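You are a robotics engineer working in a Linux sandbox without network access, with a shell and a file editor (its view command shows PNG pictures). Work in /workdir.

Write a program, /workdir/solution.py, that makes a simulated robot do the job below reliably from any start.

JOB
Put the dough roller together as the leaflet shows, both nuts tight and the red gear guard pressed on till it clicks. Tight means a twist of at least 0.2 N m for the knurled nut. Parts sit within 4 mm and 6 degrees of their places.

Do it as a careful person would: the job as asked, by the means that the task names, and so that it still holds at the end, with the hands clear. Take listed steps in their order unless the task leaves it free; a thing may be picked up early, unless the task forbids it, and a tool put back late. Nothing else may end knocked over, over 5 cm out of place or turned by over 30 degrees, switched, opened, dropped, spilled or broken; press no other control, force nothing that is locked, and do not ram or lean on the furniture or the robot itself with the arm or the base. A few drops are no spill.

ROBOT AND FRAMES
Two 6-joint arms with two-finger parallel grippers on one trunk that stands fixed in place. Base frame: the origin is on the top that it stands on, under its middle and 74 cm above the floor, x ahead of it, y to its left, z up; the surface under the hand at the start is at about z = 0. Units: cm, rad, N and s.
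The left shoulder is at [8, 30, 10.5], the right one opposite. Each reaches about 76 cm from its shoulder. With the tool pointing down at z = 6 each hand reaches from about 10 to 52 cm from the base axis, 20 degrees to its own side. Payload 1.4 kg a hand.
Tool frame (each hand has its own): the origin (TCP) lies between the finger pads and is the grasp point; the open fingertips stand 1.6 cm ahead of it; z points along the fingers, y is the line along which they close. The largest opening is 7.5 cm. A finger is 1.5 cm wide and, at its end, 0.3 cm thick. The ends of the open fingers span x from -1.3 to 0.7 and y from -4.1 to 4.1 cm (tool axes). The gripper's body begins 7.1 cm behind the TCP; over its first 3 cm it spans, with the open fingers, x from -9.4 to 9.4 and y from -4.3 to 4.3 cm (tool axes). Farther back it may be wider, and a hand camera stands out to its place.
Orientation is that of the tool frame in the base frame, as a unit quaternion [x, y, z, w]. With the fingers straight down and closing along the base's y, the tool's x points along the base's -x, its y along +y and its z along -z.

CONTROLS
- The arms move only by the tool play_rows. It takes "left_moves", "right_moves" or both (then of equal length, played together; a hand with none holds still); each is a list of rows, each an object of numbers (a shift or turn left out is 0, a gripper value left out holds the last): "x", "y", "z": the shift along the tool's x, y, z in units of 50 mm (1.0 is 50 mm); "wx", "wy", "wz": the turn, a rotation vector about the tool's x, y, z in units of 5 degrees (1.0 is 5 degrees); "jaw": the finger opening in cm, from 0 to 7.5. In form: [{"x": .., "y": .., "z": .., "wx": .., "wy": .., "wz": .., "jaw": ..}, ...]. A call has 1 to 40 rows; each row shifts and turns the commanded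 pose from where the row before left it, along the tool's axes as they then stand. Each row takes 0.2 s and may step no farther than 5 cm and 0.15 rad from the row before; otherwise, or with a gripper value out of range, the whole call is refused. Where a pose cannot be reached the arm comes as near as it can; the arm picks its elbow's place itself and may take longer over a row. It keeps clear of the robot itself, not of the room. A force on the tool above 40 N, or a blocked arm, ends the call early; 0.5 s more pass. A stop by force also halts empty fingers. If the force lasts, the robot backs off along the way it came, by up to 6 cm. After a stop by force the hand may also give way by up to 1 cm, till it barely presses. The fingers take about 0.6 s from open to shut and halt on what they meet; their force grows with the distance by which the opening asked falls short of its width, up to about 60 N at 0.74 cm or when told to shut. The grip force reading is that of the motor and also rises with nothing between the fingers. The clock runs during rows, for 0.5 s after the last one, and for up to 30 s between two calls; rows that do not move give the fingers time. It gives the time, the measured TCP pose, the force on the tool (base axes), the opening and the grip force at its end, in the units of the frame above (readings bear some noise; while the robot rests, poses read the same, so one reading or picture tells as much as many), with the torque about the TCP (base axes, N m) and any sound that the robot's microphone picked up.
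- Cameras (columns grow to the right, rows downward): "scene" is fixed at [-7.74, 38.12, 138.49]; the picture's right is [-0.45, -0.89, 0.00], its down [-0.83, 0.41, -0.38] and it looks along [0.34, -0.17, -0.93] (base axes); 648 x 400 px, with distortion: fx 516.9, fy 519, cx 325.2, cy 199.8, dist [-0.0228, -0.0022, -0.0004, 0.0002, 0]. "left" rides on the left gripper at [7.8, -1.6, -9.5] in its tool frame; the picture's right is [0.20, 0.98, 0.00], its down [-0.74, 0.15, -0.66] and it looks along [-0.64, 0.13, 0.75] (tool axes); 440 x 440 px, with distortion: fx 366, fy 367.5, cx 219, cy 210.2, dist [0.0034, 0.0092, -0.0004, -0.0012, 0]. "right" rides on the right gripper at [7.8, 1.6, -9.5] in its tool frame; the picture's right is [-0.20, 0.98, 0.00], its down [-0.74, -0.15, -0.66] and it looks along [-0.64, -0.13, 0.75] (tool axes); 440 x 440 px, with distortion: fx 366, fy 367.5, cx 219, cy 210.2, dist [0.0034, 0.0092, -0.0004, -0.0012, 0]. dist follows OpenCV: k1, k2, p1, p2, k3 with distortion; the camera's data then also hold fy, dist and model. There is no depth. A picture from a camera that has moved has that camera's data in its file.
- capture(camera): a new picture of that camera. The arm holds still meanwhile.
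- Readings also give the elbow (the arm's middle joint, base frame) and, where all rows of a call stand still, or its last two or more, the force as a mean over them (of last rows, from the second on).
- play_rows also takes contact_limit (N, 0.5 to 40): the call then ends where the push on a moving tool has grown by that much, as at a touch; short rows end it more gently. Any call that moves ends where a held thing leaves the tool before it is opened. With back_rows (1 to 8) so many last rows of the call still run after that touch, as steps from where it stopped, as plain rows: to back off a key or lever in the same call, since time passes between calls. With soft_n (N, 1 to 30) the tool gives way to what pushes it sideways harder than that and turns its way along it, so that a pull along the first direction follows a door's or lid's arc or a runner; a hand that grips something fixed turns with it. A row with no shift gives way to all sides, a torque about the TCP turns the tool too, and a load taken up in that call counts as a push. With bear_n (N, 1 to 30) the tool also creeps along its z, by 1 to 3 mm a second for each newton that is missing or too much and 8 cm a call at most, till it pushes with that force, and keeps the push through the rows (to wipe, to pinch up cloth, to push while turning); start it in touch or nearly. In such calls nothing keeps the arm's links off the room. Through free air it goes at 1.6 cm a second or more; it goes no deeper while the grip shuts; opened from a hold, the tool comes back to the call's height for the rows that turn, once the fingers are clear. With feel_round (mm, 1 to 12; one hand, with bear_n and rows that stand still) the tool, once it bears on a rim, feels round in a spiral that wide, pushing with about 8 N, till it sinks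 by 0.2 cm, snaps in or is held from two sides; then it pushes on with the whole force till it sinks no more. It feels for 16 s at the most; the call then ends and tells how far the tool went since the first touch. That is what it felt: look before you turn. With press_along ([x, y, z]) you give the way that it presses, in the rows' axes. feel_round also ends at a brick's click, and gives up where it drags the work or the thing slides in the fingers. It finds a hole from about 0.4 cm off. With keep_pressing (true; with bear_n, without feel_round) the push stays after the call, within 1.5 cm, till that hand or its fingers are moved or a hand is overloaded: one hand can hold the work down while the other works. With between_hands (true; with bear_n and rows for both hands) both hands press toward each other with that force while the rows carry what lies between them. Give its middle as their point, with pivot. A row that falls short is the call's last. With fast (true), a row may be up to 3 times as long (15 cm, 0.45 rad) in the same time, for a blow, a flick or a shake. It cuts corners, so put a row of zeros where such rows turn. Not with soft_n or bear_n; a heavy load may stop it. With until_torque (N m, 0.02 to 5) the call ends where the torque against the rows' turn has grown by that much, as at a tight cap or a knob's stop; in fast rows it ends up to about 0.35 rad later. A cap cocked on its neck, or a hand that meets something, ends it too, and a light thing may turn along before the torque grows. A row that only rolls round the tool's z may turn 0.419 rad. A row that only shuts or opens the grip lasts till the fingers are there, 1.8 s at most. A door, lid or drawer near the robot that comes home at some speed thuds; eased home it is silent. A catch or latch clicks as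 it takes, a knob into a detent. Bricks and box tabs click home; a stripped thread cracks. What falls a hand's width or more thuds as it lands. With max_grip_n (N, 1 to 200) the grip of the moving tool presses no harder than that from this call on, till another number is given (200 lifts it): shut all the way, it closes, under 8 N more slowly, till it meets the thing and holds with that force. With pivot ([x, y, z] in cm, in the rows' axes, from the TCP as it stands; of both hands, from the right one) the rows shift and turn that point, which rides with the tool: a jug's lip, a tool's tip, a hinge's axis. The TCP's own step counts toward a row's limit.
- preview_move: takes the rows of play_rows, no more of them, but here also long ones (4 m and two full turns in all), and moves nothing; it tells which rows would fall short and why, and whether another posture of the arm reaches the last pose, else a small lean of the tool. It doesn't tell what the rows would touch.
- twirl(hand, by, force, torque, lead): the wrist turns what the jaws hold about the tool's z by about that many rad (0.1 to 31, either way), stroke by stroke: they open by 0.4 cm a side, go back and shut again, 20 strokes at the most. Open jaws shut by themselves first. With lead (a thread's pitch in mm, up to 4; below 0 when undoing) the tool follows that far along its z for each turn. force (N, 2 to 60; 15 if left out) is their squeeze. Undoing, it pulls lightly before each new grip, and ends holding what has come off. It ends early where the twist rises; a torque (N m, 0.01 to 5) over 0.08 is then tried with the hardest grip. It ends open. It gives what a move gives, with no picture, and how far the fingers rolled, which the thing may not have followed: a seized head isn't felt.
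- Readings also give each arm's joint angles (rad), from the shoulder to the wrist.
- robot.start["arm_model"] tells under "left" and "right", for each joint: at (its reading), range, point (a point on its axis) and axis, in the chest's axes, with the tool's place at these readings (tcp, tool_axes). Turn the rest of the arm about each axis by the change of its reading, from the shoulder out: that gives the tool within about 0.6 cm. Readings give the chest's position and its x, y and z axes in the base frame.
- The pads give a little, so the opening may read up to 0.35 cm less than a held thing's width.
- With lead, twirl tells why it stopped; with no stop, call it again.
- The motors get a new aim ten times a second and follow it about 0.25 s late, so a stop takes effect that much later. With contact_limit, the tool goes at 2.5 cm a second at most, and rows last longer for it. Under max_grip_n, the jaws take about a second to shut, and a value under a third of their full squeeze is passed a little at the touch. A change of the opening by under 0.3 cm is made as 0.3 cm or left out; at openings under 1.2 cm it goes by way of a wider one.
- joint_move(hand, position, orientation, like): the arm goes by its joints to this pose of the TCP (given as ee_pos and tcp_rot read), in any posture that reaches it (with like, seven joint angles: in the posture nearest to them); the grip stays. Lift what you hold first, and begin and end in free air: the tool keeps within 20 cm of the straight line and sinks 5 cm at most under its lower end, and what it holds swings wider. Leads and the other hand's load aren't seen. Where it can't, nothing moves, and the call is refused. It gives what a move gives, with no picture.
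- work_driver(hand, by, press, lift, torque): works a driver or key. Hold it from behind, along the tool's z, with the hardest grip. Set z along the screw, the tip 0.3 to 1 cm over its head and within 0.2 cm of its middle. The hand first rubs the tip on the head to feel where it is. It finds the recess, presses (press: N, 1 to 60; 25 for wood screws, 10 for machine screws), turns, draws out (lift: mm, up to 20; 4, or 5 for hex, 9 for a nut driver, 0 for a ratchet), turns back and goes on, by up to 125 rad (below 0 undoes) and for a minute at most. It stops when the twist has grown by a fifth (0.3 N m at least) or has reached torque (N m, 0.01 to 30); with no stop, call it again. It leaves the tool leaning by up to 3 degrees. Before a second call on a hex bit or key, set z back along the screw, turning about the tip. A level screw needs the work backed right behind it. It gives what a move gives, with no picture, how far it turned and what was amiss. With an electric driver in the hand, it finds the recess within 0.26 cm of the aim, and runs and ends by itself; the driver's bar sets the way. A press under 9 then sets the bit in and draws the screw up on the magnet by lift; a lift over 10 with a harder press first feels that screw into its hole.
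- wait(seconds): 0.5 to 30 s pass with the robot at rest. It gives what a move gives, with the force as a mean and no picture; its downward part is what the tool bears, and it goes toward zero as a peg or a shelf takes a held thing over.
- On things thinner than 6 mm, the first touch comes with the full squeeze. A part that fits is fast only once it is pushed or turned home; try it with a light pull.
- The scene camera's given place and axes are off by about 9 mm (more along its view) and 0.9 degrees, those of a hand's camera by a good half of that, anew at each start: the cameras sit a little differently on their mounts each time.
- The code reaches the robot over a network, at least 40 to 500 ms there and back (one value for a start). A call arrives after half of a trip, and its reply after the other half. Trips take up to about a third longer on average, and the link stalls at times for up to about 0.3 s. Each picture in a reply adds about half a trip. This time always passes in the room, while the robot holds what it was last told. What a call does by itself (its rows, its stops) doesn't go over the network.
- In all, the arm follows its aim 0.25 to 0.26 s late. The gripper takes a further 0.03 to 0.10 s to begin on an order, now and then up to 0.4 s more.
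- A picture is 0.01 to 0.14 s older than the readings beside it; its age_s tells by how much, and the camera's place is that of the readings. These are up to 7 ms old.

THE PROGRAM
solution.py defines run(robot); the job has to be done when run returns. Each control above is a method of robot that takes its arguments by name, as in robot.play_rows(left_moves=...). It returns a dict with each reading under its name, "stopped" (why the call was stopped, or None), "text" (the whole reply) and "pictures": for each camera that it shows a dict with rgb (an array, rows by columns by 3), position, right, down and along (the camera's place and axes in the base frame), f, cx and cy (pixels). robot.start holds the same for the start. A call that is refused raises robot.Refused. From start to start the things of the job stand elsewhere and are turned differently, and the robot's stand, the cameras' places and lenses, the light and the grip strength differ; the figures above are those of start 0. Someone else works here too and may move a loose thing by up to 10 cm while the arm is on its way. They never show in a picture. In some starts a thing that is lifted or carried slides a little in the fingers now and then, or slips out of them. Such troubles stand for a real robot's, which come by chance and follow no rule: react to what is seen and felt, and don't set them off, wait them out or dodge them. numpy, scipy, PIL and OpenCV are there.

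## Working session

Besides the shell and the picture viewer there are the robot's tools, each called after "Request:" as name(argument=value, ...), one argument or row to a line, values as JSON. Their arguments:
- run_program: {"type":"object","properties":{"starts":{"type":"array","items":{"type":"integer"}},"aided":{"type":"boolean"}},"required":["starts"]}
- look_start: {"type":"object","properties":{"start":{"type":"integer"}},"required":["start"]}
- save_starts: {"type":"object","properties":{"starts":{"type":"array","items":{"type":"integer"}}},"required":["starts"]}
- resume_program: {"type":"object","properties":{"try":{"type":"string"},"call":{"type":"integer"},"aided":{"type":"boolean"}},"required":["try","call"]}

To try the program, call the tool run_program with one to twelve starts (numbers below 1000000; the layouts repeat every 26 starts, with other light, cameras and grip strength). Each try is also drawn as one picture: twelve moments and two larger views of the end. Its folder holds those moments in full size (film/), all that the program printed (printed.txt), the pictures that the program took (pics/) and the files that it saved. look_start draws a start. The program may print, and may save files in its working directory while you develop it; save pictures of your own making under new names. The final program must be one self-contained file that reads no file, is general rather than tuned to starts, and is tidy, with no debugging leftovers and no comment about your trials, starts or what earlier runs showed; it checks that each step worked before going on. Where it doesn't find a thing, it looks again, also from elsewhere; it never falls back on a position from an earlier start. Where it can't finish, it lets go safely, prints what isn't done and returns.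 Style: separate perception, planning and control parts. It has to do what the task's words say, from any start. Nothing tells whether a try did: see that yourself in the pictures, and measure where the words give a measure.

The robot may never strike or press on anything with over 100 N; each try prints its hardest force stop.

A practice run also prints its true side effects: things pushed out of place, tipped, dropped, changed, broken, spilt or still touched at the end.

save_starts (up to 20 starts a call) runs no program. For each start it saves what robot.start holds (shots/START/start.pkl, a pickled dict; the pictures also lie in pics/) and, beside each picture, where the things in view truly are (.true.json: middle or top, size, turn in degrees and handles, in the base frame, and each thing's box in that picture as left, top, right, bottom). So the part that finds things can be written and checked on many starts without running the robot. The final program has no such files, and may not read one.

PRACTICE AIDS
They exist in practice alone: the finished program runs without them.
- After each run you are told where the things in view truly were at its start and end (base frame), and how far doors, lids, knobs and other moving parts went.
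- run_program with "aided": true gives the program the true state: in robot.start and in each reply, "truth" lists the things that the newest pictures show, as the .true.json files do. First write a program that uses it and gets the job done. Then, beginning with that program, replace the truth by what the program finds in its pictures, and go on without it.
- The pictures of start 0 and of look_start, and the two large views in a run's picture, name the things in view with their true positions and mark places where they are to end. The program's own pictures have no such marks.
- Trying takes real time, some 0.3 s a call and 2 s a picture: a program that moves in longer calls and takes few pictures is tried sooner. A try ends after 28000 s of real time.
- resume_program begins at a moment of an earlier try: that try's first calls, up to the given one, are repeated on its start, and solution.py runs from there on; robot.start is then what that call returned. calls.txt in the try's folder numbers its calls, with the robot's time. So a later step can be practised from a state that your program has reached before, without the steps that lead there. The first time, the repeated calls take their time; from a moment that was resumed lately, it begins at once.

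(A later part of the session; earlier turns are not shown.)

```bash
cd /workdir; cat src/h_space.py src/i_grips.py
```

```text
# ======================================================================================
# Planning: free space and paths
# ======================================================================================

def skin(solids, spacing):
    """Points spread over the outside of solids."""
    points = []
    for solid in solids:
        low, high = solid.low, solid.high
        ahead_low, ahead_high = np.roll(low, -1, 0), np.roll(high, -1, 0)
        patches = list(zip(low, ahead_low, high, ahead_high))
        for end in (low, high):
            patches += [(a, b, end.mean(0), end.mean(0)) for a, b in zip(end, np.roll(end, -1, 0))]
        for a, b, c, d in patches:
            u, v = (np.linspace(0, 1, int(np.linalg.norm(e) / spacing * 2) + 2) for e in (b - a, c - a))
            u, v = u[:, None, None], v[None, :, None]
            points.append(((a + u * (b - a)) * (1 - v) + (c + u * (d - c)) * v).reshape(-1, 3))
    points = np.vstack(points)
    points = points[np.min([solid.depth(points) for solid in solids], 0) > -0.05]
    outermost = np.argsort(-np.linalg.norm(points - points.mean(0), axis=1), kind='stable')
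    first = np.unique(np.floor(points[outermost] / spacing), axis=0, return_index=True)[1]
    return np.vstack([points[outermost[first]]] + [solid.corners for solid in solids if not solid.smooth])


@functools.lru_cache(200)
def hand_skin(side, opening, spacing):
    return skin(hand_solids(side, opening), spacing)


@functools.lru_cache(2)
def hand_outline(side):
    """The outermost corners of the hand behind its fingers."""
    corners = np.vstack([solid.corners for solid in hand_solids(side, 4.0)])
    corners = corners[corners[:, 2] < -2]
    return corners[ConvexHull(corners).vertices]


@functools.lru_cache(50)
def part_skin(kind, spacing):
    return skin(kind.shape.solids, spacing)


class Space:
    """Obstacles, as groups of solids, and how far points stay from them."""

    FAR = 3.0

    def __init__(self, groups):
        self.groups = []
        for solids in groups:
            bounds = np.array([[solid.corners.min(0), solid.corners.max(0)] for solid in solids]) + [[-self.FAR], [self.FAR]]
            self.groups.append((bounds[:, 0].min(0), bounds[:, 1].max(0), list(zip(solids, bounds))))

    def gaps(self, points):
        """For each cloud of points (the last axis but one), its least distance from an obstacle."""
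        flat = points.reshape(-1, 3)
        gap, low, high = np.full(len(flat), self.FAR), flat.min(0), flat.max(0)
        for group_low, group_high, members in self.groups:
            if (group_low < high).all() and (group_high > low).all():
                near = np.flatnonzero(((flat > group_low) & (flat < group_high)).all(1))
                some = flat[near]
                for solid, (solid_low, solid_high) in members if len(near) else ():
                    inside = ((some > solid_low) & (some < solid_high)).all(1)
                    gap[near[inside]] = np.minimum(gap[near[inside]], solid.depth(some[inside]))
        return gap.reshape(points.shape[:-1]).min(-1)


def placed(points, poses):
    """A cloud of points at each of several poses."""
    poses = np.asarray(poses)
    return points @ np.swapaxes(poses[..., :3, :3], -1, -2) + poses[..., None, :3, 3]


SPHERE = unit(np.array([v for v in itertools.product((-1, 0, 1), repeat=3) if np.abs(v).sum() in (1, 3)], float))


class Surroundings:
    """How far one arm, with what it holds, stays from the table, the things there and to come, and the rest of the robot.
    With `alone`, the other arm is taken to be out of the way."""

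    def __init__(self, world, side, without=(), alone=False, to_come=()):
        self.world, self.side, self.hold = world, side, world.holds[side]
        self.other = None if alone else world.postures[other_side(side)]
        self.space = Space([thing.bulk for thing in (*world.things, *to_come) if thing not in without and not world.is_held(thing)])

    def own_gaps(self, postures, opening):
        """How far the hand and wrist stay from the zones that the robot keeps clear."""
        tools, joints = chain(self.side, postures)
        balls = hand_balls(self.side, round(opening, 1))
        ahead = turns(2, -SIDES[self.side] * postures[:, 0]) @ turns(1, postures[:, 1:4].sum(1) - np.pi) @ [6.5, 0, 0]
        points = np.hstack([placed(balls[:, :3], tools), joints[:, 2:], (joints[:, 3] + ahead)[:, None]])
        return (body_gaps(points, self.side, postures, self.other) - np.r_[balls[:, 3], 3.3, 3.55, 3.7]).min(-1)

    def gaps(self, postures, opening, *options, **named):
        return np.minimum(self.own_gaps(postures, opening), self.thing_gaps(postures, opening, *options, **named))

    def thing_gaps(self, postures, opening, spacing=0.9, loaded=True, floor=0.0):
        tools, joints = self.world.calibration.true_tool(self.side, postures), chain(self.side, postures)[1]
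        hand, gaps = placed(hand_skin(self.side, round(opening, 1), spacing), tools), []
        if self.hold and loaded:
            part = placed(part_skin(self.hold.thing.kind, spacing), tools @ self.hold.pose)
            hand = np.hstack([hand, part])
            gaps.append(body_gaps(part[:, ::5], self.side, postures, self.other).min(-1) + 0.5)
        shares = np.array([0.7, 1, 1.2, 1.4, 1.6, 1.8, 2, 2.5, 3])
        link = np.minimum(shares.astype(int), 2)
        axis = joints[:, link] + (shares - link)[:, None] * (joints[:, link + 1] - joints[:, link])
        arm = (axis[:, :, None] + 4.0 * SPHERE).reshape(len(postures), -1, 3)
        return np.min(gaps + [self.space.gaps(hand), self.space.gaps(arm), hand[..., 2].min(-1) - floor], 0)


LEANS = np.r_[np.arange(0, 6, 0.5), np.arange(6, 62, 2)] * DEG
LEAST_LEEWAY, SLIGHT_LEAN = 0.02, 3.5 * DEG


def leant(side, poses, about, angles):
    """Tool poses leant outward, away from the arm's shoulder, about a point each."""
    leans = Rotation.from_rotvec(unit(np.cross(about - shoulder(side), UP)) * np.reshape(angles, (-1, 1))).as_matrix()
    result = np.tile(np.eye(4), (len(leans), 1, 1))
    result[:, :3, :3], result[:, :3, 3] = leans @ poses[..., :3, :3], about + (leans @ (poses[..., :3, 3] - about)[..., None])[..., 0]
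    return result


def eased(world, side, T, about=None):
    """The posture for the tool pose T, leant about a point by as little as lets the arm reach it; or None."""
    postures = world.calibration.posture(side, leant(side, T, T[:3, 3] if about is None else about, LEANS))
    within = np.flatnonzero(leeway(postures) > LEAST_LEEWAY)
    return postures[within[0]] if len(within) else None


def postures_near(world, side, poses, lean=SLIGHT_LEAN):
    """The postures for tool poses; where the arm does not quite reach one, for that pose with a slight lean."""
    postures = world.calibration.posture(side, poses)
    short = leeway(postures) <= LEAST_LEEWAY
    if short.any():
        postures[short] = world.calibration.posture(side, leant(side, poses[short], poses[short, :3, 3], lean))
    return postures


LEVERS = np.array([45.0, 45.0, 35.0, 24.0, 18.0, 11.0])


def travel_between(a, b):
    """About how far the hand's parts move between two postures."""
    return np.linalg.norm((a - b) * LEVERS, axis=-1)


def find_path(world, side, goal, opening):
    """Postures that lead to the goal along straight lines in joint space, well clear of everything."""
    around, start, random = Surroundings(world, side), world.postures[side], np.random.default_rng(0)
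    ends = np.array([start, goal])
    end_gaps, end_tools = around.gaps(ends, opening), world.calibration.true_tool(side, ends)
    raised = [eased(world, side, shifted(T, UP * height)) for T in end_tools for height in (2, 4, 7, 11, 16)]
    anchors = np.array([start, goal] + [q for q in raised if q is not None])

    def clear(postures, margin, growth):
        gone = travel_between(postures[:, None], ends).clip(0.5) - 0.5
        return around.gaps(postures, opening) >= np.minimum(margin, (end_gaps - 0.15 + growth * gone).min(1))

    for count, margin, growth in ((40, 2.2, 0.2), (120, 1.5, 0.08), (250, 0.8, 0.02)):
        a, b = anchors[random.integers(len(anchors), size=(2, count))]
        nodes = a + random.random((count, 1)) * (b - a) + random.normal(size=(count, 6)) * [0.2, 0.25, 0.25, 0.25, 0.15, 0.25]
        nodes = np.vstack([anchors[2:], nodes.clip(JOINT_RANGE[:, 0] + [0.1, 0.1, 0.3, 0.1, 0.2, 0.1], JOINT_RANGE[:, 1] - 0.1)])
        nodes = np.vstack([ends, nodes[clear(nodes, margin, growth) & (tool_at(side, nodes)[:, 2, 2] < -0.2)]])
        lengths, checked = travel_between(nodes[:, None], nodes) + 2.0, set()
        while len(checked) < 2 * count:
            before = dijkstra(lengths, indices=1, return_predecessors=True)[1]
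            route = [0]
            while route[-1] > 1 or len(route) == 1:
                route.append(before[route[-1]])
            if route[-1] < 0:
                break
            for i, j in zip(route, route[1:]):
                if frozenset((i, j)) not in checked:
                    checked.add(frozenset((i, j)))
                    if not clear(np.linspace(nodes[i], nodes[j], int(lengths[i, j] / 1.6) + 3), margin, growth).all():
                        lengths[i, j] = lengths[j, i] = np.inf
                        break
            else:
                return nodes[route[1:]]
    raise Setback('no free path for the %s arm' % side)


def parking(world, side, outward):
    """A folded posture, turned by about the given angle toward the arm's own side, that is clear of everything."""
    angles = outward * SIDES[side] + np.array([0, -10, 10, -20, 20, -35, -50, -70, -90]) * DEG * SIDES[side]
    postures = posture_for(side, np.array([pose(shoulder(side) + [29 * np.cos(a), 29 * np.sin(a), 13.5], pointing(a, 25 * DEG))
                                           for a in angles]))
    return postures[Surroundings(world, side, alone=True).gaps(postures, FULL_OPENING).argmax()]


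def viewpoint(world, side, mount, points, ranges, used, near):
    """A free posture in which the hand's camera has some points well in view, away from the postures used before
    and close to the one called near; or None."""
    random, tries, target = np.random.default_rng(len(used)), 600, points.mean(0)
    bearing = np.arctan2(*(target - shoulder(side))[1::-1])
    R = (turns(2, bearing + random.uniform(-0.6, 0.6, tries)) @ DOWN @ turns(1, -random.uniform(-0.15, 0.9, tries))
         @ turns(2, random.uniform(-1.9, 1.9, tries)))
    tools = np.tile(np.eye(4), (tries, 1, 1))
    seen = apply(mount, random.uniform(*ranges, (tries, 1)) * unit(np.array([0, -0.22, 1])))
    tools[:, :3, :3], tools[:, :3, 3] = R, target - np.einsum('nij,nj->ni', R, seen)
    postures, cameras = world.calibration.posture(side, tools), tools @ mount
    fine = (leeway(postures) > 0.06) & (cameras[:, 2, 2] < -0.55)
    for other in used:
        fine &= travel_between(postures, other) > 14
    if not fine.any():
        return None
    postures, cameras = postures[fine], cameras[fine]
    local, inner = placed(points, np.linalg.inv(cameras)), (points + target) / 2
    lines = inner[:, None] + np.linspace(0.08, 0.5, 14)[:, None] * (cameras[:, None, None, :3, 3] - inner[:, None])
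    hidden = Space([thing.bulk for thing in world.things if np.linalg.norm(thing.middle - target) > 0.5]).gaps(lines) < 0
    hidden |= (np.abs(local[..., :2] / local[..., 2:] + [0, 0.04]) > [0.54, 0.47]).any(-1)
    hidden |= fingers(FULL_OPENING).hides(mount[:3, 3], apply(mount, local.reshape(-1, 3))).reshape(hidden.shape)
    around = Surroundings(world, side, alone=True)
    best_first = postures[np.argsort(travel_between(postures, near) + 120 * hidden.mean(1))]
    return next((q for q in best_first if around.gaps(q[None], FULL_OPENING)[0] >= Space.FAR - 0.1), None)


# ======================================================================================
# Planning: grips, and stops on the table where no single grip will do
# ======================================================================================

APPROACH = 3.2
TIGHT_GAP, EASY_GAP = 0.8, 1.8


def backed_off(T, distance=APPROACH):
    """The tool drawn back upward, along the faces of the fingers."""
    return shifted(T, distance * unit(UP - T[2, 1] * T[:3, 1]))


def opened(width, gap):
    return min(FULL_OPENING, width + gap)


@functools.lru_cache(20)
def turning_grips(kind):
    """Those of a kind's turning grips in which it stays clear of the palm and the camera."""
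    return [grip for grip in kind.turning if all(
        kind.shape.depth(apply(grip.pose, hand_skin(side, round(opened(grip.width, EASY_GAP), 1), 0.9))).min() > 0.3 for side in SIDES)]


@dataclass(eq=False)
class Hop:
    """One carry of a thing, toward a step's seat or to it: the thing's pose before and after, as the grip takes it,
    and the cost of all the carries that it needs."""
    thing: Thing
    step: Step
    side: str
    grip: Grip
    start: np.ndarray
    goal: np.ndarray
    final: bool
    cost: float


class GripPlanner:
    """Finds the cheapest chain of carries that brings a thing to a step's seat. The places of a chain are where the
    thing is, its seat, and stops on the table. Each has a pose in which the thing is taken and one in which it is left;
    they differ where it is left aslant, to settle by itself."""

    START, SEAT = 0, 1
    TAKE, LEAVE = 0, 1
    HOP_COST, DEAD_END = 2.5, 100.0

    def __init__(self, world, thing, step, dislike=lambda side, grip: 0, must_stop=False):
        self.world, self.thing, self.step, self.kind = world, thing, step, thing.kind
        to_come = world.due_before(self.kind)
        self.must_stop = must_stop or bool(to_come)
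        self.upright = self.kind.is_upright(thing.pose)
        self.grips = [(side, grip) for side in SIDES for grip in self.kind.grips + ([] if self.upright else turning_grips(self.kind))]
        self.grips += [(side, Grip(inv(hold.pose), hold.width, 0.0)) for side, hold in world.holds.items() if hold and hold.thing is thing]
        self.dislike = np.array([self.HOP_COST + grip.cost + dislike(side, grip) for side, grip in self.grips])
        self.now = self.surroundings()
        self.later = self.surroundings(to_come=to_come) if to_come else self.now
        self.twins, self.checked = np.array(self.kind.twins), set()
        self.seat_way = [world.frame.pose[:3, :3] @ shift for shift in step.way]
        self.places = np.array([[thing.pose] * 2, [world.frame.pose @ step.seat] * 2])
        self.costs = np.full((2, 2, len(self.grips), len(self.twins)), np.inf)
        self.costs[self.SEAT, self.LEAVE] = self.reach_costs(self.places[1:, 0], self.seat_way)[0]
        if world.is_held(thing):
            self.costs[self.START, self.TAKE, -1, 0] = 0
            self.checked.add((self.START, self.TAKE, len(self.grips) - 1, 0))
        else:
            self.costs[self.START, self.TAKE] = self.reach_costs(self.places[:1, 0], [APPROACH * UP], min(0, thing.lowest))[0]

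    def surroundings(self, without=(), to_come=()):
        return {side: Surroundings(self.world, side, [self.thing, *without], True, to_come) for side in SIDES}

    def reach_costs(self, poses, way, floor=0.0):
        """For each of the thing's poses, each grip and each twin, how awkward it is for the arm; infinite if impossible."""
        tools = poses[:, None, None] @ (self.twins[None] @ np.array([grip.pose for _, grip in self.grips])[:, None])
        costs = np.full(tools.shape[:3], np.inf)
        for side in SIDES:
            out = np.linalg.norm(tools[..., :2, 3] - shoulder(side)[:2], axis=-1)
            likely = np.array([name == side for name, _ in self.grips])[:, None] & (tools[..., 2, 2] < 0.1) & (out < 72)
            T = tools[likely]
            low = [(T[:, 2, :3] @ points.T).min(-1) + T[:, 2, 3] - floor for points in (hand_outline(side), fingers(3.0).corners)]
            likely[likely] = (low[0] > 0.3) & (low[1] > -0.3)
            T = tools[likely]
            postures = np.array([postures_near(self.world, side, T, SLIGHT_LEAN / 2)]
                                + [postures_near(self.world, side, pose(shift) @ T) for shift in way])
            room, stretched = leeway(postures).min(0), np.maximum(0, 40 * DEG - postures[0, :, 2]) / (20 * DEG)
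            cost = np.interp(room, (0.02, 0.07, 0.2), (2.5, 0.6, 0)) + 2 * T[:, 2, 1] ** 2 + stretched ** 2
            costs[likely] = np.where(room > LEAST_LEEWAY, cost + (np.maximum(0, np.abs(out[likely] - 30) - 10) / 20) ** 2, np.inf)
        return costs

    def room(self, around, place, action, index, twin):
        """How much room the hand has to spare when it takes or leaves the thing at a place, and the cost of its being little."""
        side, grip = self.grips[index]
        T = self.places[place, action] @ self.twins[twin] @ grip.pose
        tools = [T, backed_off(T, APPROACH / 2), backed_off(T)]
        if place == self.SEAT:
            tools = [T] + [shifted(T, share * shift) for shift in self.seat_way for share in (0.5, 1)]
        postures, opening = postures_near(self.world, side, np.array(tools)), opened(grip.width, TIGHT_GAP)
        own = around[side].own_gaps(postures, opening).min() if leeway(postures).min() > 0 else -np.inf
        if own < -0.9:
            return own, np.inf
        room = around[side].thing_gaps(postures, opening, 0.35, loaded=False, floor=-np.inf).min() - (0.08 if place == self.SEAT else 0.15)
        cost = 4 * max(0, 1.2 - own, 1.2 - 3 * own)
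        if place == self.SEAT:
            return min(own, room), np.inf if room < -0.2 else cost + (6 - 20 * room) * (room < 0)
        return min(own, room), np.inf if room < 0 else cost + 4 * max(0, 0.4 - room)

    def room_to_take(self, around, enough):
        """The most room that any grip has where the thing lies, up to what is enough."""
        best, costs = -np.inf, self.costs[self.START, self.TAKE] + self.dislike[:, None]
        for flat in np.argsort(costs, None)[:np.isfinite(costs).sum()]:
            best = max(best, self.room(around, self.START, self.TAKE, *np.unravel_index(flat, costs.shape))[0])
            if best >= enough:
                return enough
        return best

    def add_stops(self, count):
        """Adds free places on the table at which the thing can be put down and gripped anew."""
        random, shape, spots = np.random.default_rng(len(self.places)), self.kind.shape, self.world.spots
        rests = self.kind.rests[:1] if self.upright else self.kind.rests[:1] * 3 + self.kind.rests
        slants = [np.eye(3)] + ([] if self.upright or shape.radius > 5 else [turn(s * 15 * DEG) for turn in (rot_x, rot_y) for s in BOTH])
        pairs = np.array([[rest] + lying(shape, slant @ rest[:3, :3]) for rest in rests for slant in slants])
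        off_robot = np.min([np.linalg.norm((spots - foot)[:, :2], axis=1) for foot in (*map(shoulder, SIDES), 0)], 0)
        spots = spots[(depth_within(self.world.outline, spots) > shape.radius + 5) & (off_robot > shape.radius + 14)]
        stops = np.array([flat_pose(*spot[:2], random.uniform(-np.pi, np.pi)) @ pairs[random.integers(len(pairs))]
                          for spot in spots[random.integers(len(spots), size=4 * count)]])
        stops = stops[self.later['left'].space.gaps(placed(part_skin(self.kind, 1.5), stops[:, 0])) >= 2.5][:count]
        if len(stops):
            take = self.reach_costs(stops[:, self.TAKE], [APPROACH * UP])
            leave = self.reach_costs(stops[:, self.LEAVE], [APPROACH * UP]) if len(slants) > 1 else take
            way = sum(np.linalg.norm(stops[:, 0, :2, 3] - end[:2, 3], axis=1) for end in self.places[:2, 0]) / 100
            self.places = np.vstack([self.places, stops])
            self.costs = np.vstack([self.costs, np.stack([take, leave + way[:, None, None]], 1)])

    def cheapest(self, costs):
        """The cheapest chain, clear or not, as its cost and its carries (grip, from place, to place). One that does
        not get to the seat costs DEAD_END more."""
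        take, leave = costs[:, self.TAKE] + self.dislike, costs[:, self.LEAVE]
        onward = [self.DEAD_END * (np.arange(len(take)) != self.SEAT)]
        for _ in range(3):
            onward.append(np.minimum(onward[-1], (take + (leave + onward[-1][:, None]).min(0)).min(1)))
        place, total, chain = self.START, None, []
        for ahead in onward[::-1]:
            options = take[place] + leave + ahead[:, None]
            if self.must_stop and not chain:
                options[self.SEAT] = np.inf
            to, index = np.unravel_index(options.argmin(), options.shape)
            chain.append((index, place, to))
            place, total = to, total or options.min()
            if to == self.SEAT or total >= self.DEAD_END:
                break
        return total, chain

    def first_hop(self):
        """The first carry of the cheapest chain for which the hand has room throughout."""
        least = self.costs.min(-1)
        while True:
            total, chain = self.cheapest(least)
            if not np.isfinite(total):
                return None
            uses = [(place, action, index, self.costs[place, action, index].argmin())
                    for index, *places in chain for action, place in enumerate(places)]
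            for use in uses:
                extra = 0 if use in self.checked else self.room(self.now if use[0] == self.START else self.later, *use)[1]
                self.checked.add(use)
                if extra:
                    self.costs[use] += extra
                    least[use[:3]] = self.costs[use[:3]].min()
                    break
            else:
                start, goal = (self.places[place, action] @ self.twins[twin] for place, action, _, twin in uses[:2])
                return Hop(self.thing, self.step, *self.grips[uses[0][2]], start, goal, uses[1][0] == self.SEAT, total)


def best_hop(planners):
    """The best first carry that any of the planners finds, looking for stops on the table only if they are needed."""
    for count, good_enough in ((0, 2 * GripPlanner.HOP_COST + 0.8), (200, 12.0), (600, np.inf)):
        for planner in planners if count else ():
            planner.add_stops(count)
        hop = min(filter(None, (planner.first_hop() for planner in planners)), key=lambda hop: hop.cost, default=None)
        if hop and hop.cost < good_enough:
            break
    return hop


def about_to_be_shut_in(world):
    """A loose part that can be gripped now, but hardly once the parts that come before it are on the frame."""
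    for thing in world.loose():
        if np.linalg.norm(thing.middle - world.frame.middle) < 30 and world.due_before(thing.kind):
            planner = GripPlanner(world, thing, world.open_steps(thing.kind)[0])
            later = planner.room_to_take(planner.later, 0.4)
            if later < 0.4 and planner.room_to_take(planner.now, 0.6) > max(0, later + 0.1):
                return thing
    return None


def crowding(world, thing):
    """A loose part that leaves the hand no room to grip the thing."""
    planner = GripPlanner(world, thing, world.open_steps(thing.kind)[0])
    near = [other for other in world.loose() if other is not thing and np.linalg.norm(other.middle - thing.middle) < 20]
    near.sort(key=lambda other: np.linalg.norm(other.middle - thing.middle))
    return next((other for other in near if planner.room_to_take(planner.surroundings([other]), 0.1) > 0), None)


def has_room(world, side, T, without=()):
    """Whether the hand, as far open as it now is, can be at the tool pose T."""
    gap = Surroundings(world, side, without, alone=True).space.gaps(apply(T, hand_skin(side, round(world.openings[side], 1), 0.35)))
    return gap > -0.3 and leeway(postures_near(world, side, T[None], 2 * SLIGHT_LEAN))[0] > 0


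def widest_opening(world, side, thing, T, width):
    """How far the fingers may be open on their way down to the tool pose T."""
    postures = postures_near(world, side, np.array([T, backed_off(T, APPROACH / 2)]))
    around = Surroundings(world, side, [thing], alone=True)
    for gap in (EASY_GAP, (EASY_GAP + TIGHT_GAP) / 2):
        if leeway(postures).min() > 0 and around.gaps(postures, opened(width, gap), 0.35, floor=-1).min() > 0.3 \
                and around.own_gaps(postures, opened(width, gap)).min() > 1:
            return opened(width, gap)
    return opened(width, TIGHT_GAP)


def lifted_gaps(thing, others, heights):
    """How far a thing stays from others when it is lifted by each of the heights."""
    poses = [shifted(thing.pose, UP * height) for height in heights]
    return Space([other.bulk for other in others if other is not thing]).gaps(placed(part_skin(thing.kind, 0.5), poses))


def lying_on(world, thing):
    """A loose part that would come along or fall if the thing were lifted."""
    return next((other for other in world.loose() if lifted_gaps(thing, [other], np.arange(0.7, 4, 0.3)).min() < -0.12), None)


def lift_to_clear(world, thing):
    """How far a thing has to be lifted straight up to be free of the frame and all else."""
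    heights = np.arange(APPROACH - 0.3, 10)
    return heights[(lifted_gaps(thing, world.things, heights) > 0.35).argmax()]


def circling(world, side, nut, T, place):
    """The tool's poses round a nut's axis, clockwise from T, and at which of them the arm can be."""
    tools = np.array([turned(T, place, a) for a in np.arange(60) * -6 * DEG])
    postures = world.calibration.posture(side, tools)
    fine = leeway(postures) > 0.05
    if fine.any():
        around = Surroundings(world, side, [nut], alone=True)
        opening = opened(NUT_WIDTH, TIGHT_GAP)
        fine[fine] = (around.gaps(postures[fine], opening, 0.5, loaded=False) > 0.15) & (around.own_gaps(postures[fine], opening) > 0.8)
    return tools, fine


def longest_stroke(world, side, nut):
    """The tool's poses, counted from the nut's place, for the longest clockwise stroke that a grip allows."""
    best, best_score, place = [], -np.inf, nut.pose[:3, 3]
    for grip in NUT.grips:
        tools, fine = circling(world, side, nut, pose(place) @ grip.pose, place)
        for first in np.flatnonzero(fine & ~np.roll(fine, 1)):
            count = np.roll(fine, -first).argmin()
            if count - 2 * grip.cost > best_score:
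                best, best_score = pose(-place) @ np.roll(tools, -first, 0)[:count], count - 2 * grip.cost
    return best
```

```bash
cd /workdir; cat src/d_tints.py; cat dev/g1.py dev/st.py dev/ed.py dev/lg.sh dev/sec.sh
```

```text
# ======================================================================================
# Perception: finding things by their paint and outline
# ======================================================================================

# A pixel's tint is its brightness, warmth and yellowness, as logarithms and less those of the table around it.
# For each paint: its mean tint, the spreads, and how brightness and yellowness rise with warmth.
PAINTS = {
    'table': ((0.0, 0.0, 0.0), (0.06, 0.045, 0.009), (-1.3, 0.07)),
    'shade': ((-0.2, 0.02, 0.0), (0.2, 0.05, 0.011), (-1.0, 0.08)),
    'wood': ((0.08, 0.12, -0.01), (0.11, 0.045, 0.01), (-0.5, 0.1)),
    'brown': ((-0.63, 0.15, -0.05), (0.22, 0.09, 0.023), (-1.1, 0.1)),
    'brass': ((-0.42, 0.53, 0.17), (0.19, 0.33, 0.027), (-0.74, 0.3)),
    'red': ((-0.59, 0.56, -0.42), (0.18, 0.24, 0.12), (-0.5, 0.0)),
    'blue': ((-0.4, -1.0, -0.11), (0.2, 0.2, 0.022), (0.86, 0.0)),
    'black': ((-1.1, -0.27, -0.06), (0.32, 0.19, 0.022), (0.0, 0.15)),
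    'steel': ((0.03, -0.36, -0.05), (0.26, 0.12, 0.016), (-1.2, 0.13)),
    'white': ((0.33, -0.44, -0.055), (0.16, 0.07, 0.012), (-1.6, 0.1))}


def tints_of(picture):
    """The picture's tints. The table is the most common warm colour, and the light on it changes slowly."""
    r, g, b = np.moveaxis(np.log(cv2.GaussianBlur(picture.rgb.astype(np.float32), (0, 0), 0.6) + 4), -1, 0)
    tint = np.stack([(r + g + b) / 3, r - b, g - (r + b) / 2], -1)
    warm = (np.abs(tint[..., 1] - 0.65) < 0.27) & (np.abs(tint[..., 2] - 0.08) < 0.07) & (picture.veil == 0)
    tint -= np.median(tint[warm], 0) if warm.sum() > 200 else np.float32([4.85, 0.62, 0.08])
    for spread, tolerance in ((40, 0.14), (14, 0.07)):
        weight = warm * np.exp(-0.5 * ((tint / np.float32([0.3, tolerance, 0.025])) ** 2).sum(-1))
        sums = cv2.GaussianBlur(np.dstack([tint * weight[..., None], weight]), (0, 0), spread)
        tint -= sums[..., :3] / (sums[..., 3:] + 0.01)
    return tint


def paint_scores(tint):
    """For each paint, the log odds of each pixel against its showing whatever else. `around` is for the bare table."""
    density = {}
    for paint, (mean, spread, (brighter, yellower)) in PAINTS.items():
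        off = tint - np.float32(mean)
        off -= off[..., 1:2] * np.float32([brighter, 0, yellower])
        density[paint] = (1 + ((off / np.float32(spread)) ** 2).sum(-1) / 8) ** -5.5 / float(np.prod(spread))
    bare = 0.75 * density['table'] + 0.25 * density['shade']
    anything = bare + 0.01 * sum(density.values()) + 0.05
    return {paint: np.log(np.clip(value / anything, 0.1, 50)) for paint, value in {**density, 'around': bare}.items()}


def table_outline(picture, tint, known):
    """The corners of the table that the robot stands on, as far as a picture from above shows it."""
    bare = cv2.morphologyEx(((paint_scores(tint)['around'] > -0.7) & known).astype(np.uint8), cv2.MORPH_OPEN, disc(4))
    patch = cv2.connectedComponents(bare)[1]
    rows, columns = np.nonzero(bare)
    places = picture.on_plane(np.c_[columns, rows])[:, :2]
    own = np.isin(patch[rows, columns], patch[rows, columns][np.linalg.norm(places - [25, 0], axis=1) < 50])
    return cv2.convexHull(places[own].astype(np.float32))[:, 0]


def depth_within(outline, places):
    """How far places on the table's plane lie inside a convex outline."""
    sides = ConvexHull(outline).equations
    return -(places[..., :2] @ sides[:, :2].T + sides[:, 2]).max(-1)


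@dataclass(eq=False)
class Find:
    """`score` sums the log odds over the thing's area, `quality` is their mean, and `seen` is the share of it in view."""
    kind: Kind
    pose: np.ndarray
    score: float = 0.0
    quality: float = 0.0
    seen: float = 0.0


class Finder:
    """Finds things in a picture's tints, leaving out the pixels that other things have claimed."""

    GOOD, BAND = 0.55, 4

    def __init__(self, picture, tint, known, outline):
        self.picture, self.scores = picture, paint_scores(tint)
        self.scores['known'] = np.ones_like(self.scores['around'])
        grid = np.stack(np.meshgrid(*(np.arange(0, n, 2) for n in picture.size)), -1)
        on_table = depth_within(outline, picture.on_plane(grid.reshape(-1, 2))).reshape(grid.shape[:2]) > 0
        self.leave_out(~(known & on_table.repeat(2, 0).repeat(2, 1)))
        self.scores['around'][self.scores['known'] == 0] = -0.6
        self.leave_out(np.pad(np.zeros(picture.size[::-1] - 2, bool), 1, constant_values=True))

    def leave_out(self, mask):
        for scores in self.scores.values():
            scores[mask] = 0

    def claim(self, thing):
        grow = 5 if thing.kind is LEAFLET else 2
        self.leave_out(self.picture.silhouette(thing.kind.shape.solids + thing.kind.behind[:1], self.picture.local(thing.pose), grow) > 0)

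    def scale_at(self, point):
        return self.picture.focal[0] / max(8.0, np.linalg.norm(point - self.picture.pose[:3, 3]))

    def stamp(self, kind, T):
        """A corner pixel, and from there on what share of each pixel the thing's paints and a band around it cover."""
        solids = kind.shape.solids
        corners = apply(T, kind.shape.corners)
        pixels = self.picture.project(corners).clip(-0.3 * self.picture.size, 1.3 * self.picture.size)
        corner = np.floor(pixels.min(0)).astype(int) - self.BAND
        size = np.ceil(pixels.max(0)).astype(int) + self.BAND + 1 - corner
        cuts = np.cumsum([len(solid.corners) for solid in solids])[:-1]
        outlines = np.split(np.round(((pixels - corner) * 3 + 1) * 4).astype(np.int32), cuts)
        paints, canvas = list(dict.fromkeys(solid.paint for solid in solids)), np.zeros(3 * size[::-1], np.uint8)
        for k in np.argsort([heights.max() for heights in np.split(corners[:, 2], cuts)]):
            cv2.fillConvexPoly(canvas, cv2.convexHull(outlines[k]), 1 + paints.index(solids[k].paint), shift=2)
        masks = {paint: cv2.resize(np.float32(canvas == k + 1), size, interpolation=cv2.INTER_AREA) for k, paint in enumerate(paints)}
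        whole = sum(masks.values())
        masks['around'] = cv2.dilate(whole, disc(self.BAND - 1)) - cv2.dilate(whole, disc(1))
        return corner, masks, whole

    def match(self, kind, T, reach):
        """The best place within `reach` cm for a thing turned as in T."""
        middle = apply(T, kind.shape.middle)
        scale = self.scale_at(middle)
        reach = int(np.ceil(reach * scale))
        corner, masks, whole = self.stamp(kind, T)
        size = np.array(whole.shape[::-1])
        centre = corner + (size - 1) / 2
        scores = sum(cv2.matchTemplate(cv2.getRectSubPix(self.scores[paint], size + 2 * reach, centre), mask, cv2.TM_CCORR)
                     for paint, mask in masks.items())
        shift = np.array(cv2.minMaxLoc(scores)[3]) - reach
        moved = self.picture.on_plane([self.picture.project(middle) + shift], middle[2])[0]
        seen, area = (cv2.getRectSubPix(self.scores['known'], size, centre + shift) * whole).sum(), whole.sum() + 1e-6
        return Find(kind, shifted(T, moved - middle), scores.max() / scale ** 2, scores.max() / max(seen, 0.5 * area), seen / area)

    def finds_at(self, kind, pixel, reach, rests):
        """For each way of lying, the turn and place near a pixel that fit best; the best first."""
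        finds = []
        for rest in rests:
            middle = apply(rest, kind.shape.middle)
            place = self.picture.on_plane([pixel], middle[2])[0]
            start, step = shifted(rest, place - middle), min(20 * DEG, 1.8 / kind.shape.radius)
            best = max((self.match(kind, turned(start, place, yaw), reach) for yaw in np.arange(0, kind.period(rest), step)),
                       key=lambda find: find.score)
            for turn in (step / 2, step / 4):
                best = max((self.match(kind, turned(best.pose, apply(best.pose, kind.shape.middle), yaw), 0.8) for yaw in (0, -turn, turn)),
                           key=lambda find: find.score)
            best.score *= 1.0 if rest is kind.usual[0] else 0.9
            finds.append(best)
        return sorted(finds, key=lambda find: -find.score)

    def spots(self, kind):
        """The few pixels around which the most of a kind's main paint lies."""
        shape, scale = kind.shape, self.scale_at(self.picture.on_plane([self.picture.size / 2])[0])
        paint = np.maximum(self.scores[shape.solids[0].paint], 0)
        amount = cv2.GaussianBlur(paint, (0, 0), 0.3 * scale * (shape.high - shape.low)[:2].min())
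        window = np.ones([2 * int(0.4 * scale * shape.radius) + 3] * 2, np.uint8)
        rows, columns = np.nonzero((amount == cv2.dilate(amount, window)) & (amount > 0.25))
        strongest = np.argsort(-amount[rows, columns])[:int(np.clip(30 / shape.radius, 1, 5))]
        return list(zip(columns[strongest], rows[strongest]))

    def search(self, wanted, tumbled, refuted=()):
        """Finds as many of the wanted kinds as it can, big things first, but none where it has been refuted.
        The tumbled kinds may lie any way up."""
        wanted, found = list(wanted), []
        for group in BY_SIZE:
            finds = {}
            while kinds := [kind for kind in group if kind in wanted]:
                finds = {(kind, spot): self.match(kind, finds[kind, spot].pose, 0.5) if (kind, spot) in finds else
                         self.finds_at(kind, spot, 0.55 * kind.shape.radius + 0.3, kind.ways if kind in tumbled else kind.usual[:1])[0]
                         for kind in kinds for spot in self.spots(kind)}
                good = [find for find in finds.values() if find.quality > self.GOOD
                        and not any(thing.kind is find.kind and distance(thing.pose, find.pose)[0] < 1.5 for thing in refuted)]
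                if not good:
                    break
                found.append(max(good, key=lambda find: find.score))
                wanted.remove(found[-1].kind)
                self.claim(found[-1])
        return found
from st import *
import itertools
TRUE={'028_start7':{471:-33,473:-33,529:-131,531:-131,651:-78,653:-78},'028_start8':{481:148,483:148,501:62,503:62},'028_start10':{498:-71},'028_start11':{484:20,503:175},'028_start12':{458:-112},'028_start14':{471:110,489:-8,491:-8},'028_start19':{547:32,558:32,577:-51},'028_start20':{517:-72,554:-26,556:-26,563:-26,565:-26}}
def cases():
    for run,d in TRUE.items():
        L=open(f'/workdir/runs/{run}/log.txt').read()
        for n,yaw in d.items():
            v=nums(re.search(rf'#{n} recognise guard True \S+ \[(.*?)\]',L).group(1)); job=state(run,n); p=handpic(run,n,job,7.5)
            th=job.world.loose(GUARD)[0]; y=v[3] if abs(wrapped(np.radians(v[3]-yaw)))<1 else v[3]+180
            th.pose=flat_pose(v[0],v[1],np.radians(y),v[2]); yield run,n,job,p,th
if __name__=='__main__':
  for run,n,job,p,th in cases():
    S=job.sight; F=S.finder(p); out=[]
    for flip in (0,np.pi):
        fit=S.rest_fit(p,th,turned(th.pose,th.middle,flip),0.02,14); m=F.match(GUARD,fit.pose,0.1)
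        c,masks,whole=F.stamp(GUARD,fit.pose); size=np.array(whole.shape[::-1]); red=(cv2.getRectSubPix(F.scores['red'],size,c+(size-1)/2)*whole).sum()/F.scale_at(th.middle)**2
        out.append('sup %.2f/%d paint %.0f red %.0f'%(fit.support,fit.count,m.score,red))
    e=unit(inv(th.pose)[:3,:3]@(p.pose[:3,3]-th.middle)); print(run[4:],n,'eye',e.round(2),'| true',out[0],'| flipped',out[1])
"""dev: load saved job states and pictures of a run (current src)"""
from lib import *
import re,copyreg
KINDS=[k for g in BY_SIZE for k in g]; FLAT=[s for g in STAGES for s in g]; STATIC=KINDS+FLAT+[g for k in KINDS for g in k.grips+k.turning]
class Loader(pickle.Unpickler):
    def persistent_load(s,i): return None if i=='spy' else STATIC[min(i,len(STATIC)-1)] if isinstance(i,int) else globals()[i[1:]]
    def find_class(s,m,n): return globals()[n] if n in globals() and m not in sys.modules else super().find_class(m,n)
def state(run,n=None):
    d=f'/workdir/runs/{run}/st/'; ns=sorted(int(f[:-4]) for f in os.listdir(d)); n=max(k for k in ns if n is None or k<=n)
    job=Loader(open(d+f'{n}.pkl','rb')).load(); o=job.sight.overview; o.tint=o.tint.astype(np.float32); return job
def picfile(run,n):
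    caps=[int(l.split()[0]) for l in open(f'/workdir/runs/{run}/calls.txt') if 'capture' in l]
    fs=[f for f in sorted(glob.glob(f'/workdir/runs/{run}/pics/*.png'),key=lambda f:int(os.path.basename(f).split('_')[0])) if not os.path.basename(f).startswith('000')]
    return fs[caps.index(n)]
def handpic(run,n,job,opening):
    f=picfile(run,n); p=loadpic(f); p.side=side=f[:-4].split('_')[-1]; S=job.sight
    p.read=p.pose@inv(S.given[side]); p.q=posture_for(side,p.read); p.pose=job.world.calibration.true_tool(side,p.q)@S.mounts[side]
    p.veil=p.silhouette(fingers(round(opening,1)).solids,inv(S.mounts[side]),3); p.veil[385:]=1
    return p
def nums(s): return np.array([float(x) for x in re.findall(r'-?\d+\.?\d*',s)])
def helds(run,name):
    """(call, hold pose, width) of the held pictures of a kind"""
    kind=None
    for l in open(f'/workdir/runs/{run}/log.txt'):
        if l.startswith('=='): kind=name in l and 'carry' in l; w=float(l.split()[-1]) if kind else 0
        elif kind and ' held True' in l:
            v=nums(l[l.index('['):]); yield int(l.split()[0][1:]),pose(v[:3],rot_of(np.radians(v[3:]))),w
def lies(T): return np.r_[T[:3,3],np.degrees([yaw_of(T),tilt_of(T)])].round(1)
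def sub(p,a,b):
    p='/workdir/'+(p if '/' in p else 'src/'+p); s=open(p).read(); assert s.count(a)==1,(p,a,s.count(a)); open(p,'w').write(s.replace(a,b))
def cut(p,a,b,new):
    """replaces from the start of a up to (not including) b; b None = to the end"""
    p='/workdir/'+(p if '/' in p else 'src/'+p); s=open(p).read(); assert s.count(a)==1,(p,a,s.count(a)); i=s.index(a); j=len(s) if b is None else s.index(b,i); open(p,'w').write(s[:i]+new+s[j:])
#!/bin/sh
# lg.sh run_dir [width]: setbacks with the carry before them
grep -a "^==\|Setback\|DROP\|END\|Not done\|assembled\|Traceback\|Error\|  #[0-9]* - " /workdir/runs/$1/log.txt | sed 's/ grip .*//; s/ {.*//; s/  */ /g' | awk '/^==/{h=$0;next}{if(h){print h;h=""};print}' | cut -c1-${2:-130}
#!/bin/sh
# sec.sh run call [lines]: the log of the carry that begins at that call
awk -v p="^== #$2 " '$0~p{f=1;print;next} f&&/^==/{exit} f' /workdir/runs/$1/log.txt | grep -av "max_grip_n': 200\|SAVED\|free_hands" | sed "s/  */ /g; s/\[ /[/g; s/ \]/]/g; s/ frame 0\.\([0-9]*\)/ fr\1/; s/{'contact_limit': \([0-9]*\)}/lim\1/; s/STOP:row \([0-9]*\) ([a-z ]*):/r\1/" | awk '/ held True/{k=$0; sub(/.*\[/,"",k); if(k==last)next; last=k} {print}' | cut -c1-170 | head -${3:-70}
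```

```bash
cd /workdir; for s in 7 8 10 11 12 14 19 20; do echo "--- $s"; dev/lg.sh 028_start$s 150 | grep -a -B1 "plate does not" ; done; python dev/taps.py plate 028; cd dev; python g1.py
```

```text
--- 7
--- 8
== #551 t1264 carry plate left cost 2.7 final from [ 52.2 18.1 -0.2 152.1 0.5] to [ 18.8 -1.8 7.4 -175.5 0. ]
Setback: the plate does not go in
--- 10
== #538 t1314 carry plate right cost 3.8 final from [ 39.1 -28.2 -0.2 -101.1 1.5] to [ 28.8 12.1 7.4 -78.4 0. ]
Setback: the plate does not go in
--- 11
--- 12
== #491 t1067 carry plate left cost 3.9 final from [ 57.7 20. 0.2 -104.8 1.2] to [ 38.6 7.5 7.4 -163.2 0. ]
Setback: the plate does not go in
--- 14
== #548 t1281 carry plate right cost 2.8 final from [ 43.3 -44.5 0.5 -58.3 3.8] to [ 32.2 -1.8 7.4 -61.8 0. ]
Setback: the plate does not go in
--- 19
--- 20
028_start10 #538 w 0.4 at [ 5.6 -1.4  2.4] pitch  20 taps 14 frame 0.67/255 last z 1.67 drift 0.0 the plate does not go in
028_start10 #592 w 0.4 at [-5.6 -0.2  2.4] pitch  10 taps 1 frame 0.34/19 last z -0.05 drift 0.16 
028_start10 #614 w 0.4 at [-5.6  1.4  2.4] pitch  20 taps 13 frame 0.68/260 last z 0.37 drift 0.0 
028_start11 #540 w 0.4 at [-5.6 -0.1  2.3] pitch  -0 taps 2 frame 0.64/14 last z 0.39 drift 0.14 
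028_start11 #566 w 0.4 at [-5.6  1.2  2.4] pitch  10 taps 1 frame 0.72/243 last z 0.25 drift 0.0 
028_start12 #491 w 0.4 at [-5.6 -0.4  2.4] pitch  20 taps 14 frame 0.59/10 last z 1.8 drift 0.77 the plate does not go in
028_start12 #544 w 0.4 at [ 5.6 -0.2  2.4] pitch  10 taps 7 frame 0.00/0 last z 0.15 drift 0.23 
028_start12 #612 w 0.4 at [5.6 0.1 2.3] pitch   0 taps 1 frame 0.84/40 last z 0.29 drift 0.28 
028_start14 #548 w 0.4 at [-5.6 -0.2  2.4] pitch  10 taps 14 frame 0.76/93 last z 1.77 drift 0.56 the plate does not go in
028_start14 #609 w 0.4 at [ 5.6 -0.2  2.4] pitch  10 taps 2 frame 0.57/19 last z 0.42 drift 0.0 
028_start14 #635 w 0.4 at [5.6 1.2 2.4] pitch  10 taps 1 frame 0.71/249 last z 0.18 drift 0.04 
028_start19 #617 w 0.4 at [-5.6 -1.2  2.4] pitch  10 taps 1 frame 0.73/182 last z 0.21 drift 0.0 
028_start19 #640 w 0.4 at [-5.6  0.4  2.4] pitch  20 taps 2 frame 0.00/0 last z 0.26 drift 0.05 
028_start20 #603 w 0.4 at [-5.6 -0.1  2.3] pitch  -0 taps 2 frame 0.36/62 last z 0.39 drift 0.19 
028_start20 #631 w 0.4 at [-5.6  1.4  2.4] pitch  20 taps 1 frame 0.69/262 last z 0.38 drift 0.24 
028_start7/ #695 w 0.4 at [-5.6  0.1  2.3] pitch   0 taps 3 frame 0.76/45 last z 0.4 drift 0.37 
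028_start7/ #722 w 0.4 at [-5.6  0.1  2.3] pitch   0 taps 1 frame 0.71/34 last z 0.29 drift 0.0 
028_start8/ #551 w 0.4 at [5.6 0.1 2.3] pitch   0 taps 14 frame 0.80/58 last z 0.7 drift 0.31 the plate does not go in
028_start8/ #607 w 0.4 at [-5.6 -0.2  2.4] pitch  10 taps 1 frame 0.40/17 last z 0.34 drift 0.04 
028_start8/ #631 w 0.4 at [-5.6 -0.2  2.4] pitch  10 taps 1 frame 0.53/43 last z 0.39 drift 0.05 
short bearing 3 1 1 2 1 1 2 6 2 3 2 2 1 1 3 3
plain roll 3 2 4 3 2 3 8 2
tall bearing 2 2 1 1 3 2 3 1 2 5 1 1 2 2 4 1
handwheel roll 1 3 1 1 1 1 1 1
cap 1 6 3 3 2 1 2 2 3 1 1 1 1 1 2 1
nut 3 1 2 1 3 1 3 2 2 2 2 3 2 2 2 1
guard 3 5 3 7 4 3! 4 14! 28! 4 4
plate 14! 1 13 2 1 14! 7 1 14! 2 1 1 2 2 1 3 1 14! 1 1
start7 471 eye [ 0.54 -0.2   0.81] | true sup 0.80/647 paint 134 red 137 | flipped sup 0.54/763 paint 111 red 117
start7 473 eye [ 0.03 -0.62  0.79] | true sup 0.82/446 paint 138 red 140 | flipped sup 0.82/446 paint 138 red 140
start7 529 eye [0.55 0.09 0.83] | true sup 0.83/548 paint 219 red 222 | flipped sup 0.52/587 paint 188 red 195
start7 531 eye [ 0.25 -0.51  0.82] | true sup 0.77/647 paint 189 red 191 | flipped sup 0.66/738 paint 168 red 174
start7 651 eye [-0.47  0.09  0.88] | true sup 0.72/601 paint 144 red 147 | flipped sup 0.78/548 paint 128 red 130
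start7 653 eye [-0.04 -0.64  0.77] | true sup 0.83/446 paint 142 red 143 | flipped sup 0.83/446 paint 142 red 143
start8 481 eye [0.66 0.13 0.74] | true sup 0.81/548 paint 252 red 254 | flipped sup 0.50/587 paint 216 red 222
start8 483 eye [0.27 0.55 0.79] | true sup 0.73/647 paint 199 red 204 | flipped sup 0.64/740 paint 179 red 187
start8 501 eye [-0.53  0.09  0.84] | true sup 0.71/601 paint 164 red 175 | flipped sup 0.75/548 paint 151 red 159
start8 503 eye [-0.11  0.58  0.81] | true sup 0.80/721 paint 143 red 148 | flipped sup 0.77/647 paint 142 red 147
start10 498 eye [ 0.57 -0.23  0.79] | true sup 0.81/647 paint 232 red 234 | flipped sup 0.55/761 paint 205 red 210
start11 484 eye [-0.54 -0.31  0.78] | true sup 0.66/760 paint 161 red 163 | flipped sup 0.65/647 paint 143 red 145
start11 503 eye [0.44 0.28 0.86] | true sup 0.68/647 paint 214 red 215 | flipped sup 0.51/759 paint 182 red 186
start12 458 eye [0.55 0.14 0.83] | true sup 0.84/548 paint 226 red 227 | flipped sup 0.58/765 paint 196 red 200
start14 471 eye [-0.21  0.63  0.75] | true sup 0.73/728 paint 152 red 158 | flipped sup 0.75/647 paint 145 red 152
start14 489 eye [-0.58  0.13  0.81] | true sup 0.76/765 paint 155 red 157 | flipped sup 0.80/647 paint 139 red 141
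start14 491 eye [-0.33 -0.36  0.87] | true sup 0.70/753 paint 159 red 163 | flipped sup 0.66/647 paint 140 red 145
start19 547 eye [-0.42  0.53  0.73] | true sup 0.75/749 paint 67 red 75 | flipped sup 0.76/647 paint 56 red 60
start19 558 eye [-0.3   0.59  0.75] | true sup 0.70/610 paint 57 red 65 | flipped sup 0.75/587 paint 50 red 56
start19 577 eye [-0.43 -0.33  0.84] | true sup 0.66/757 paint 151 red 157 | flipped sup 0.68/647 paint 133 red 139
start20 517 eye [-0.65 -0.19  0.74] | true sup 0.75/763 paint 155 red 166 | flipped sup 0.75/647 paint 142 red 151
start20 554 eye [-0.46  0.15  0.88] | true sup 0.68/764 paint 157 red 159 | flipped sup 0.74/647 paint 143 red 144
start20 556 eye [ 0.03 -0.58  0.81] | true sup 0.80/446 paint 137 red 141 | flipped sup 0.81/446 paint 137 red 141
start20 563 eye [ 0.35 -0.4   0.85] | true sup 0.71/647 paint 200 red 202 | flipped sup 0.57/752 paint 172 red 176
start20 565 eye [-0.19 -0.62  0.76] | true sup 0.79/727 paint 147 red 150 | flipped sup 0.77/647 paint 142 red 145
```

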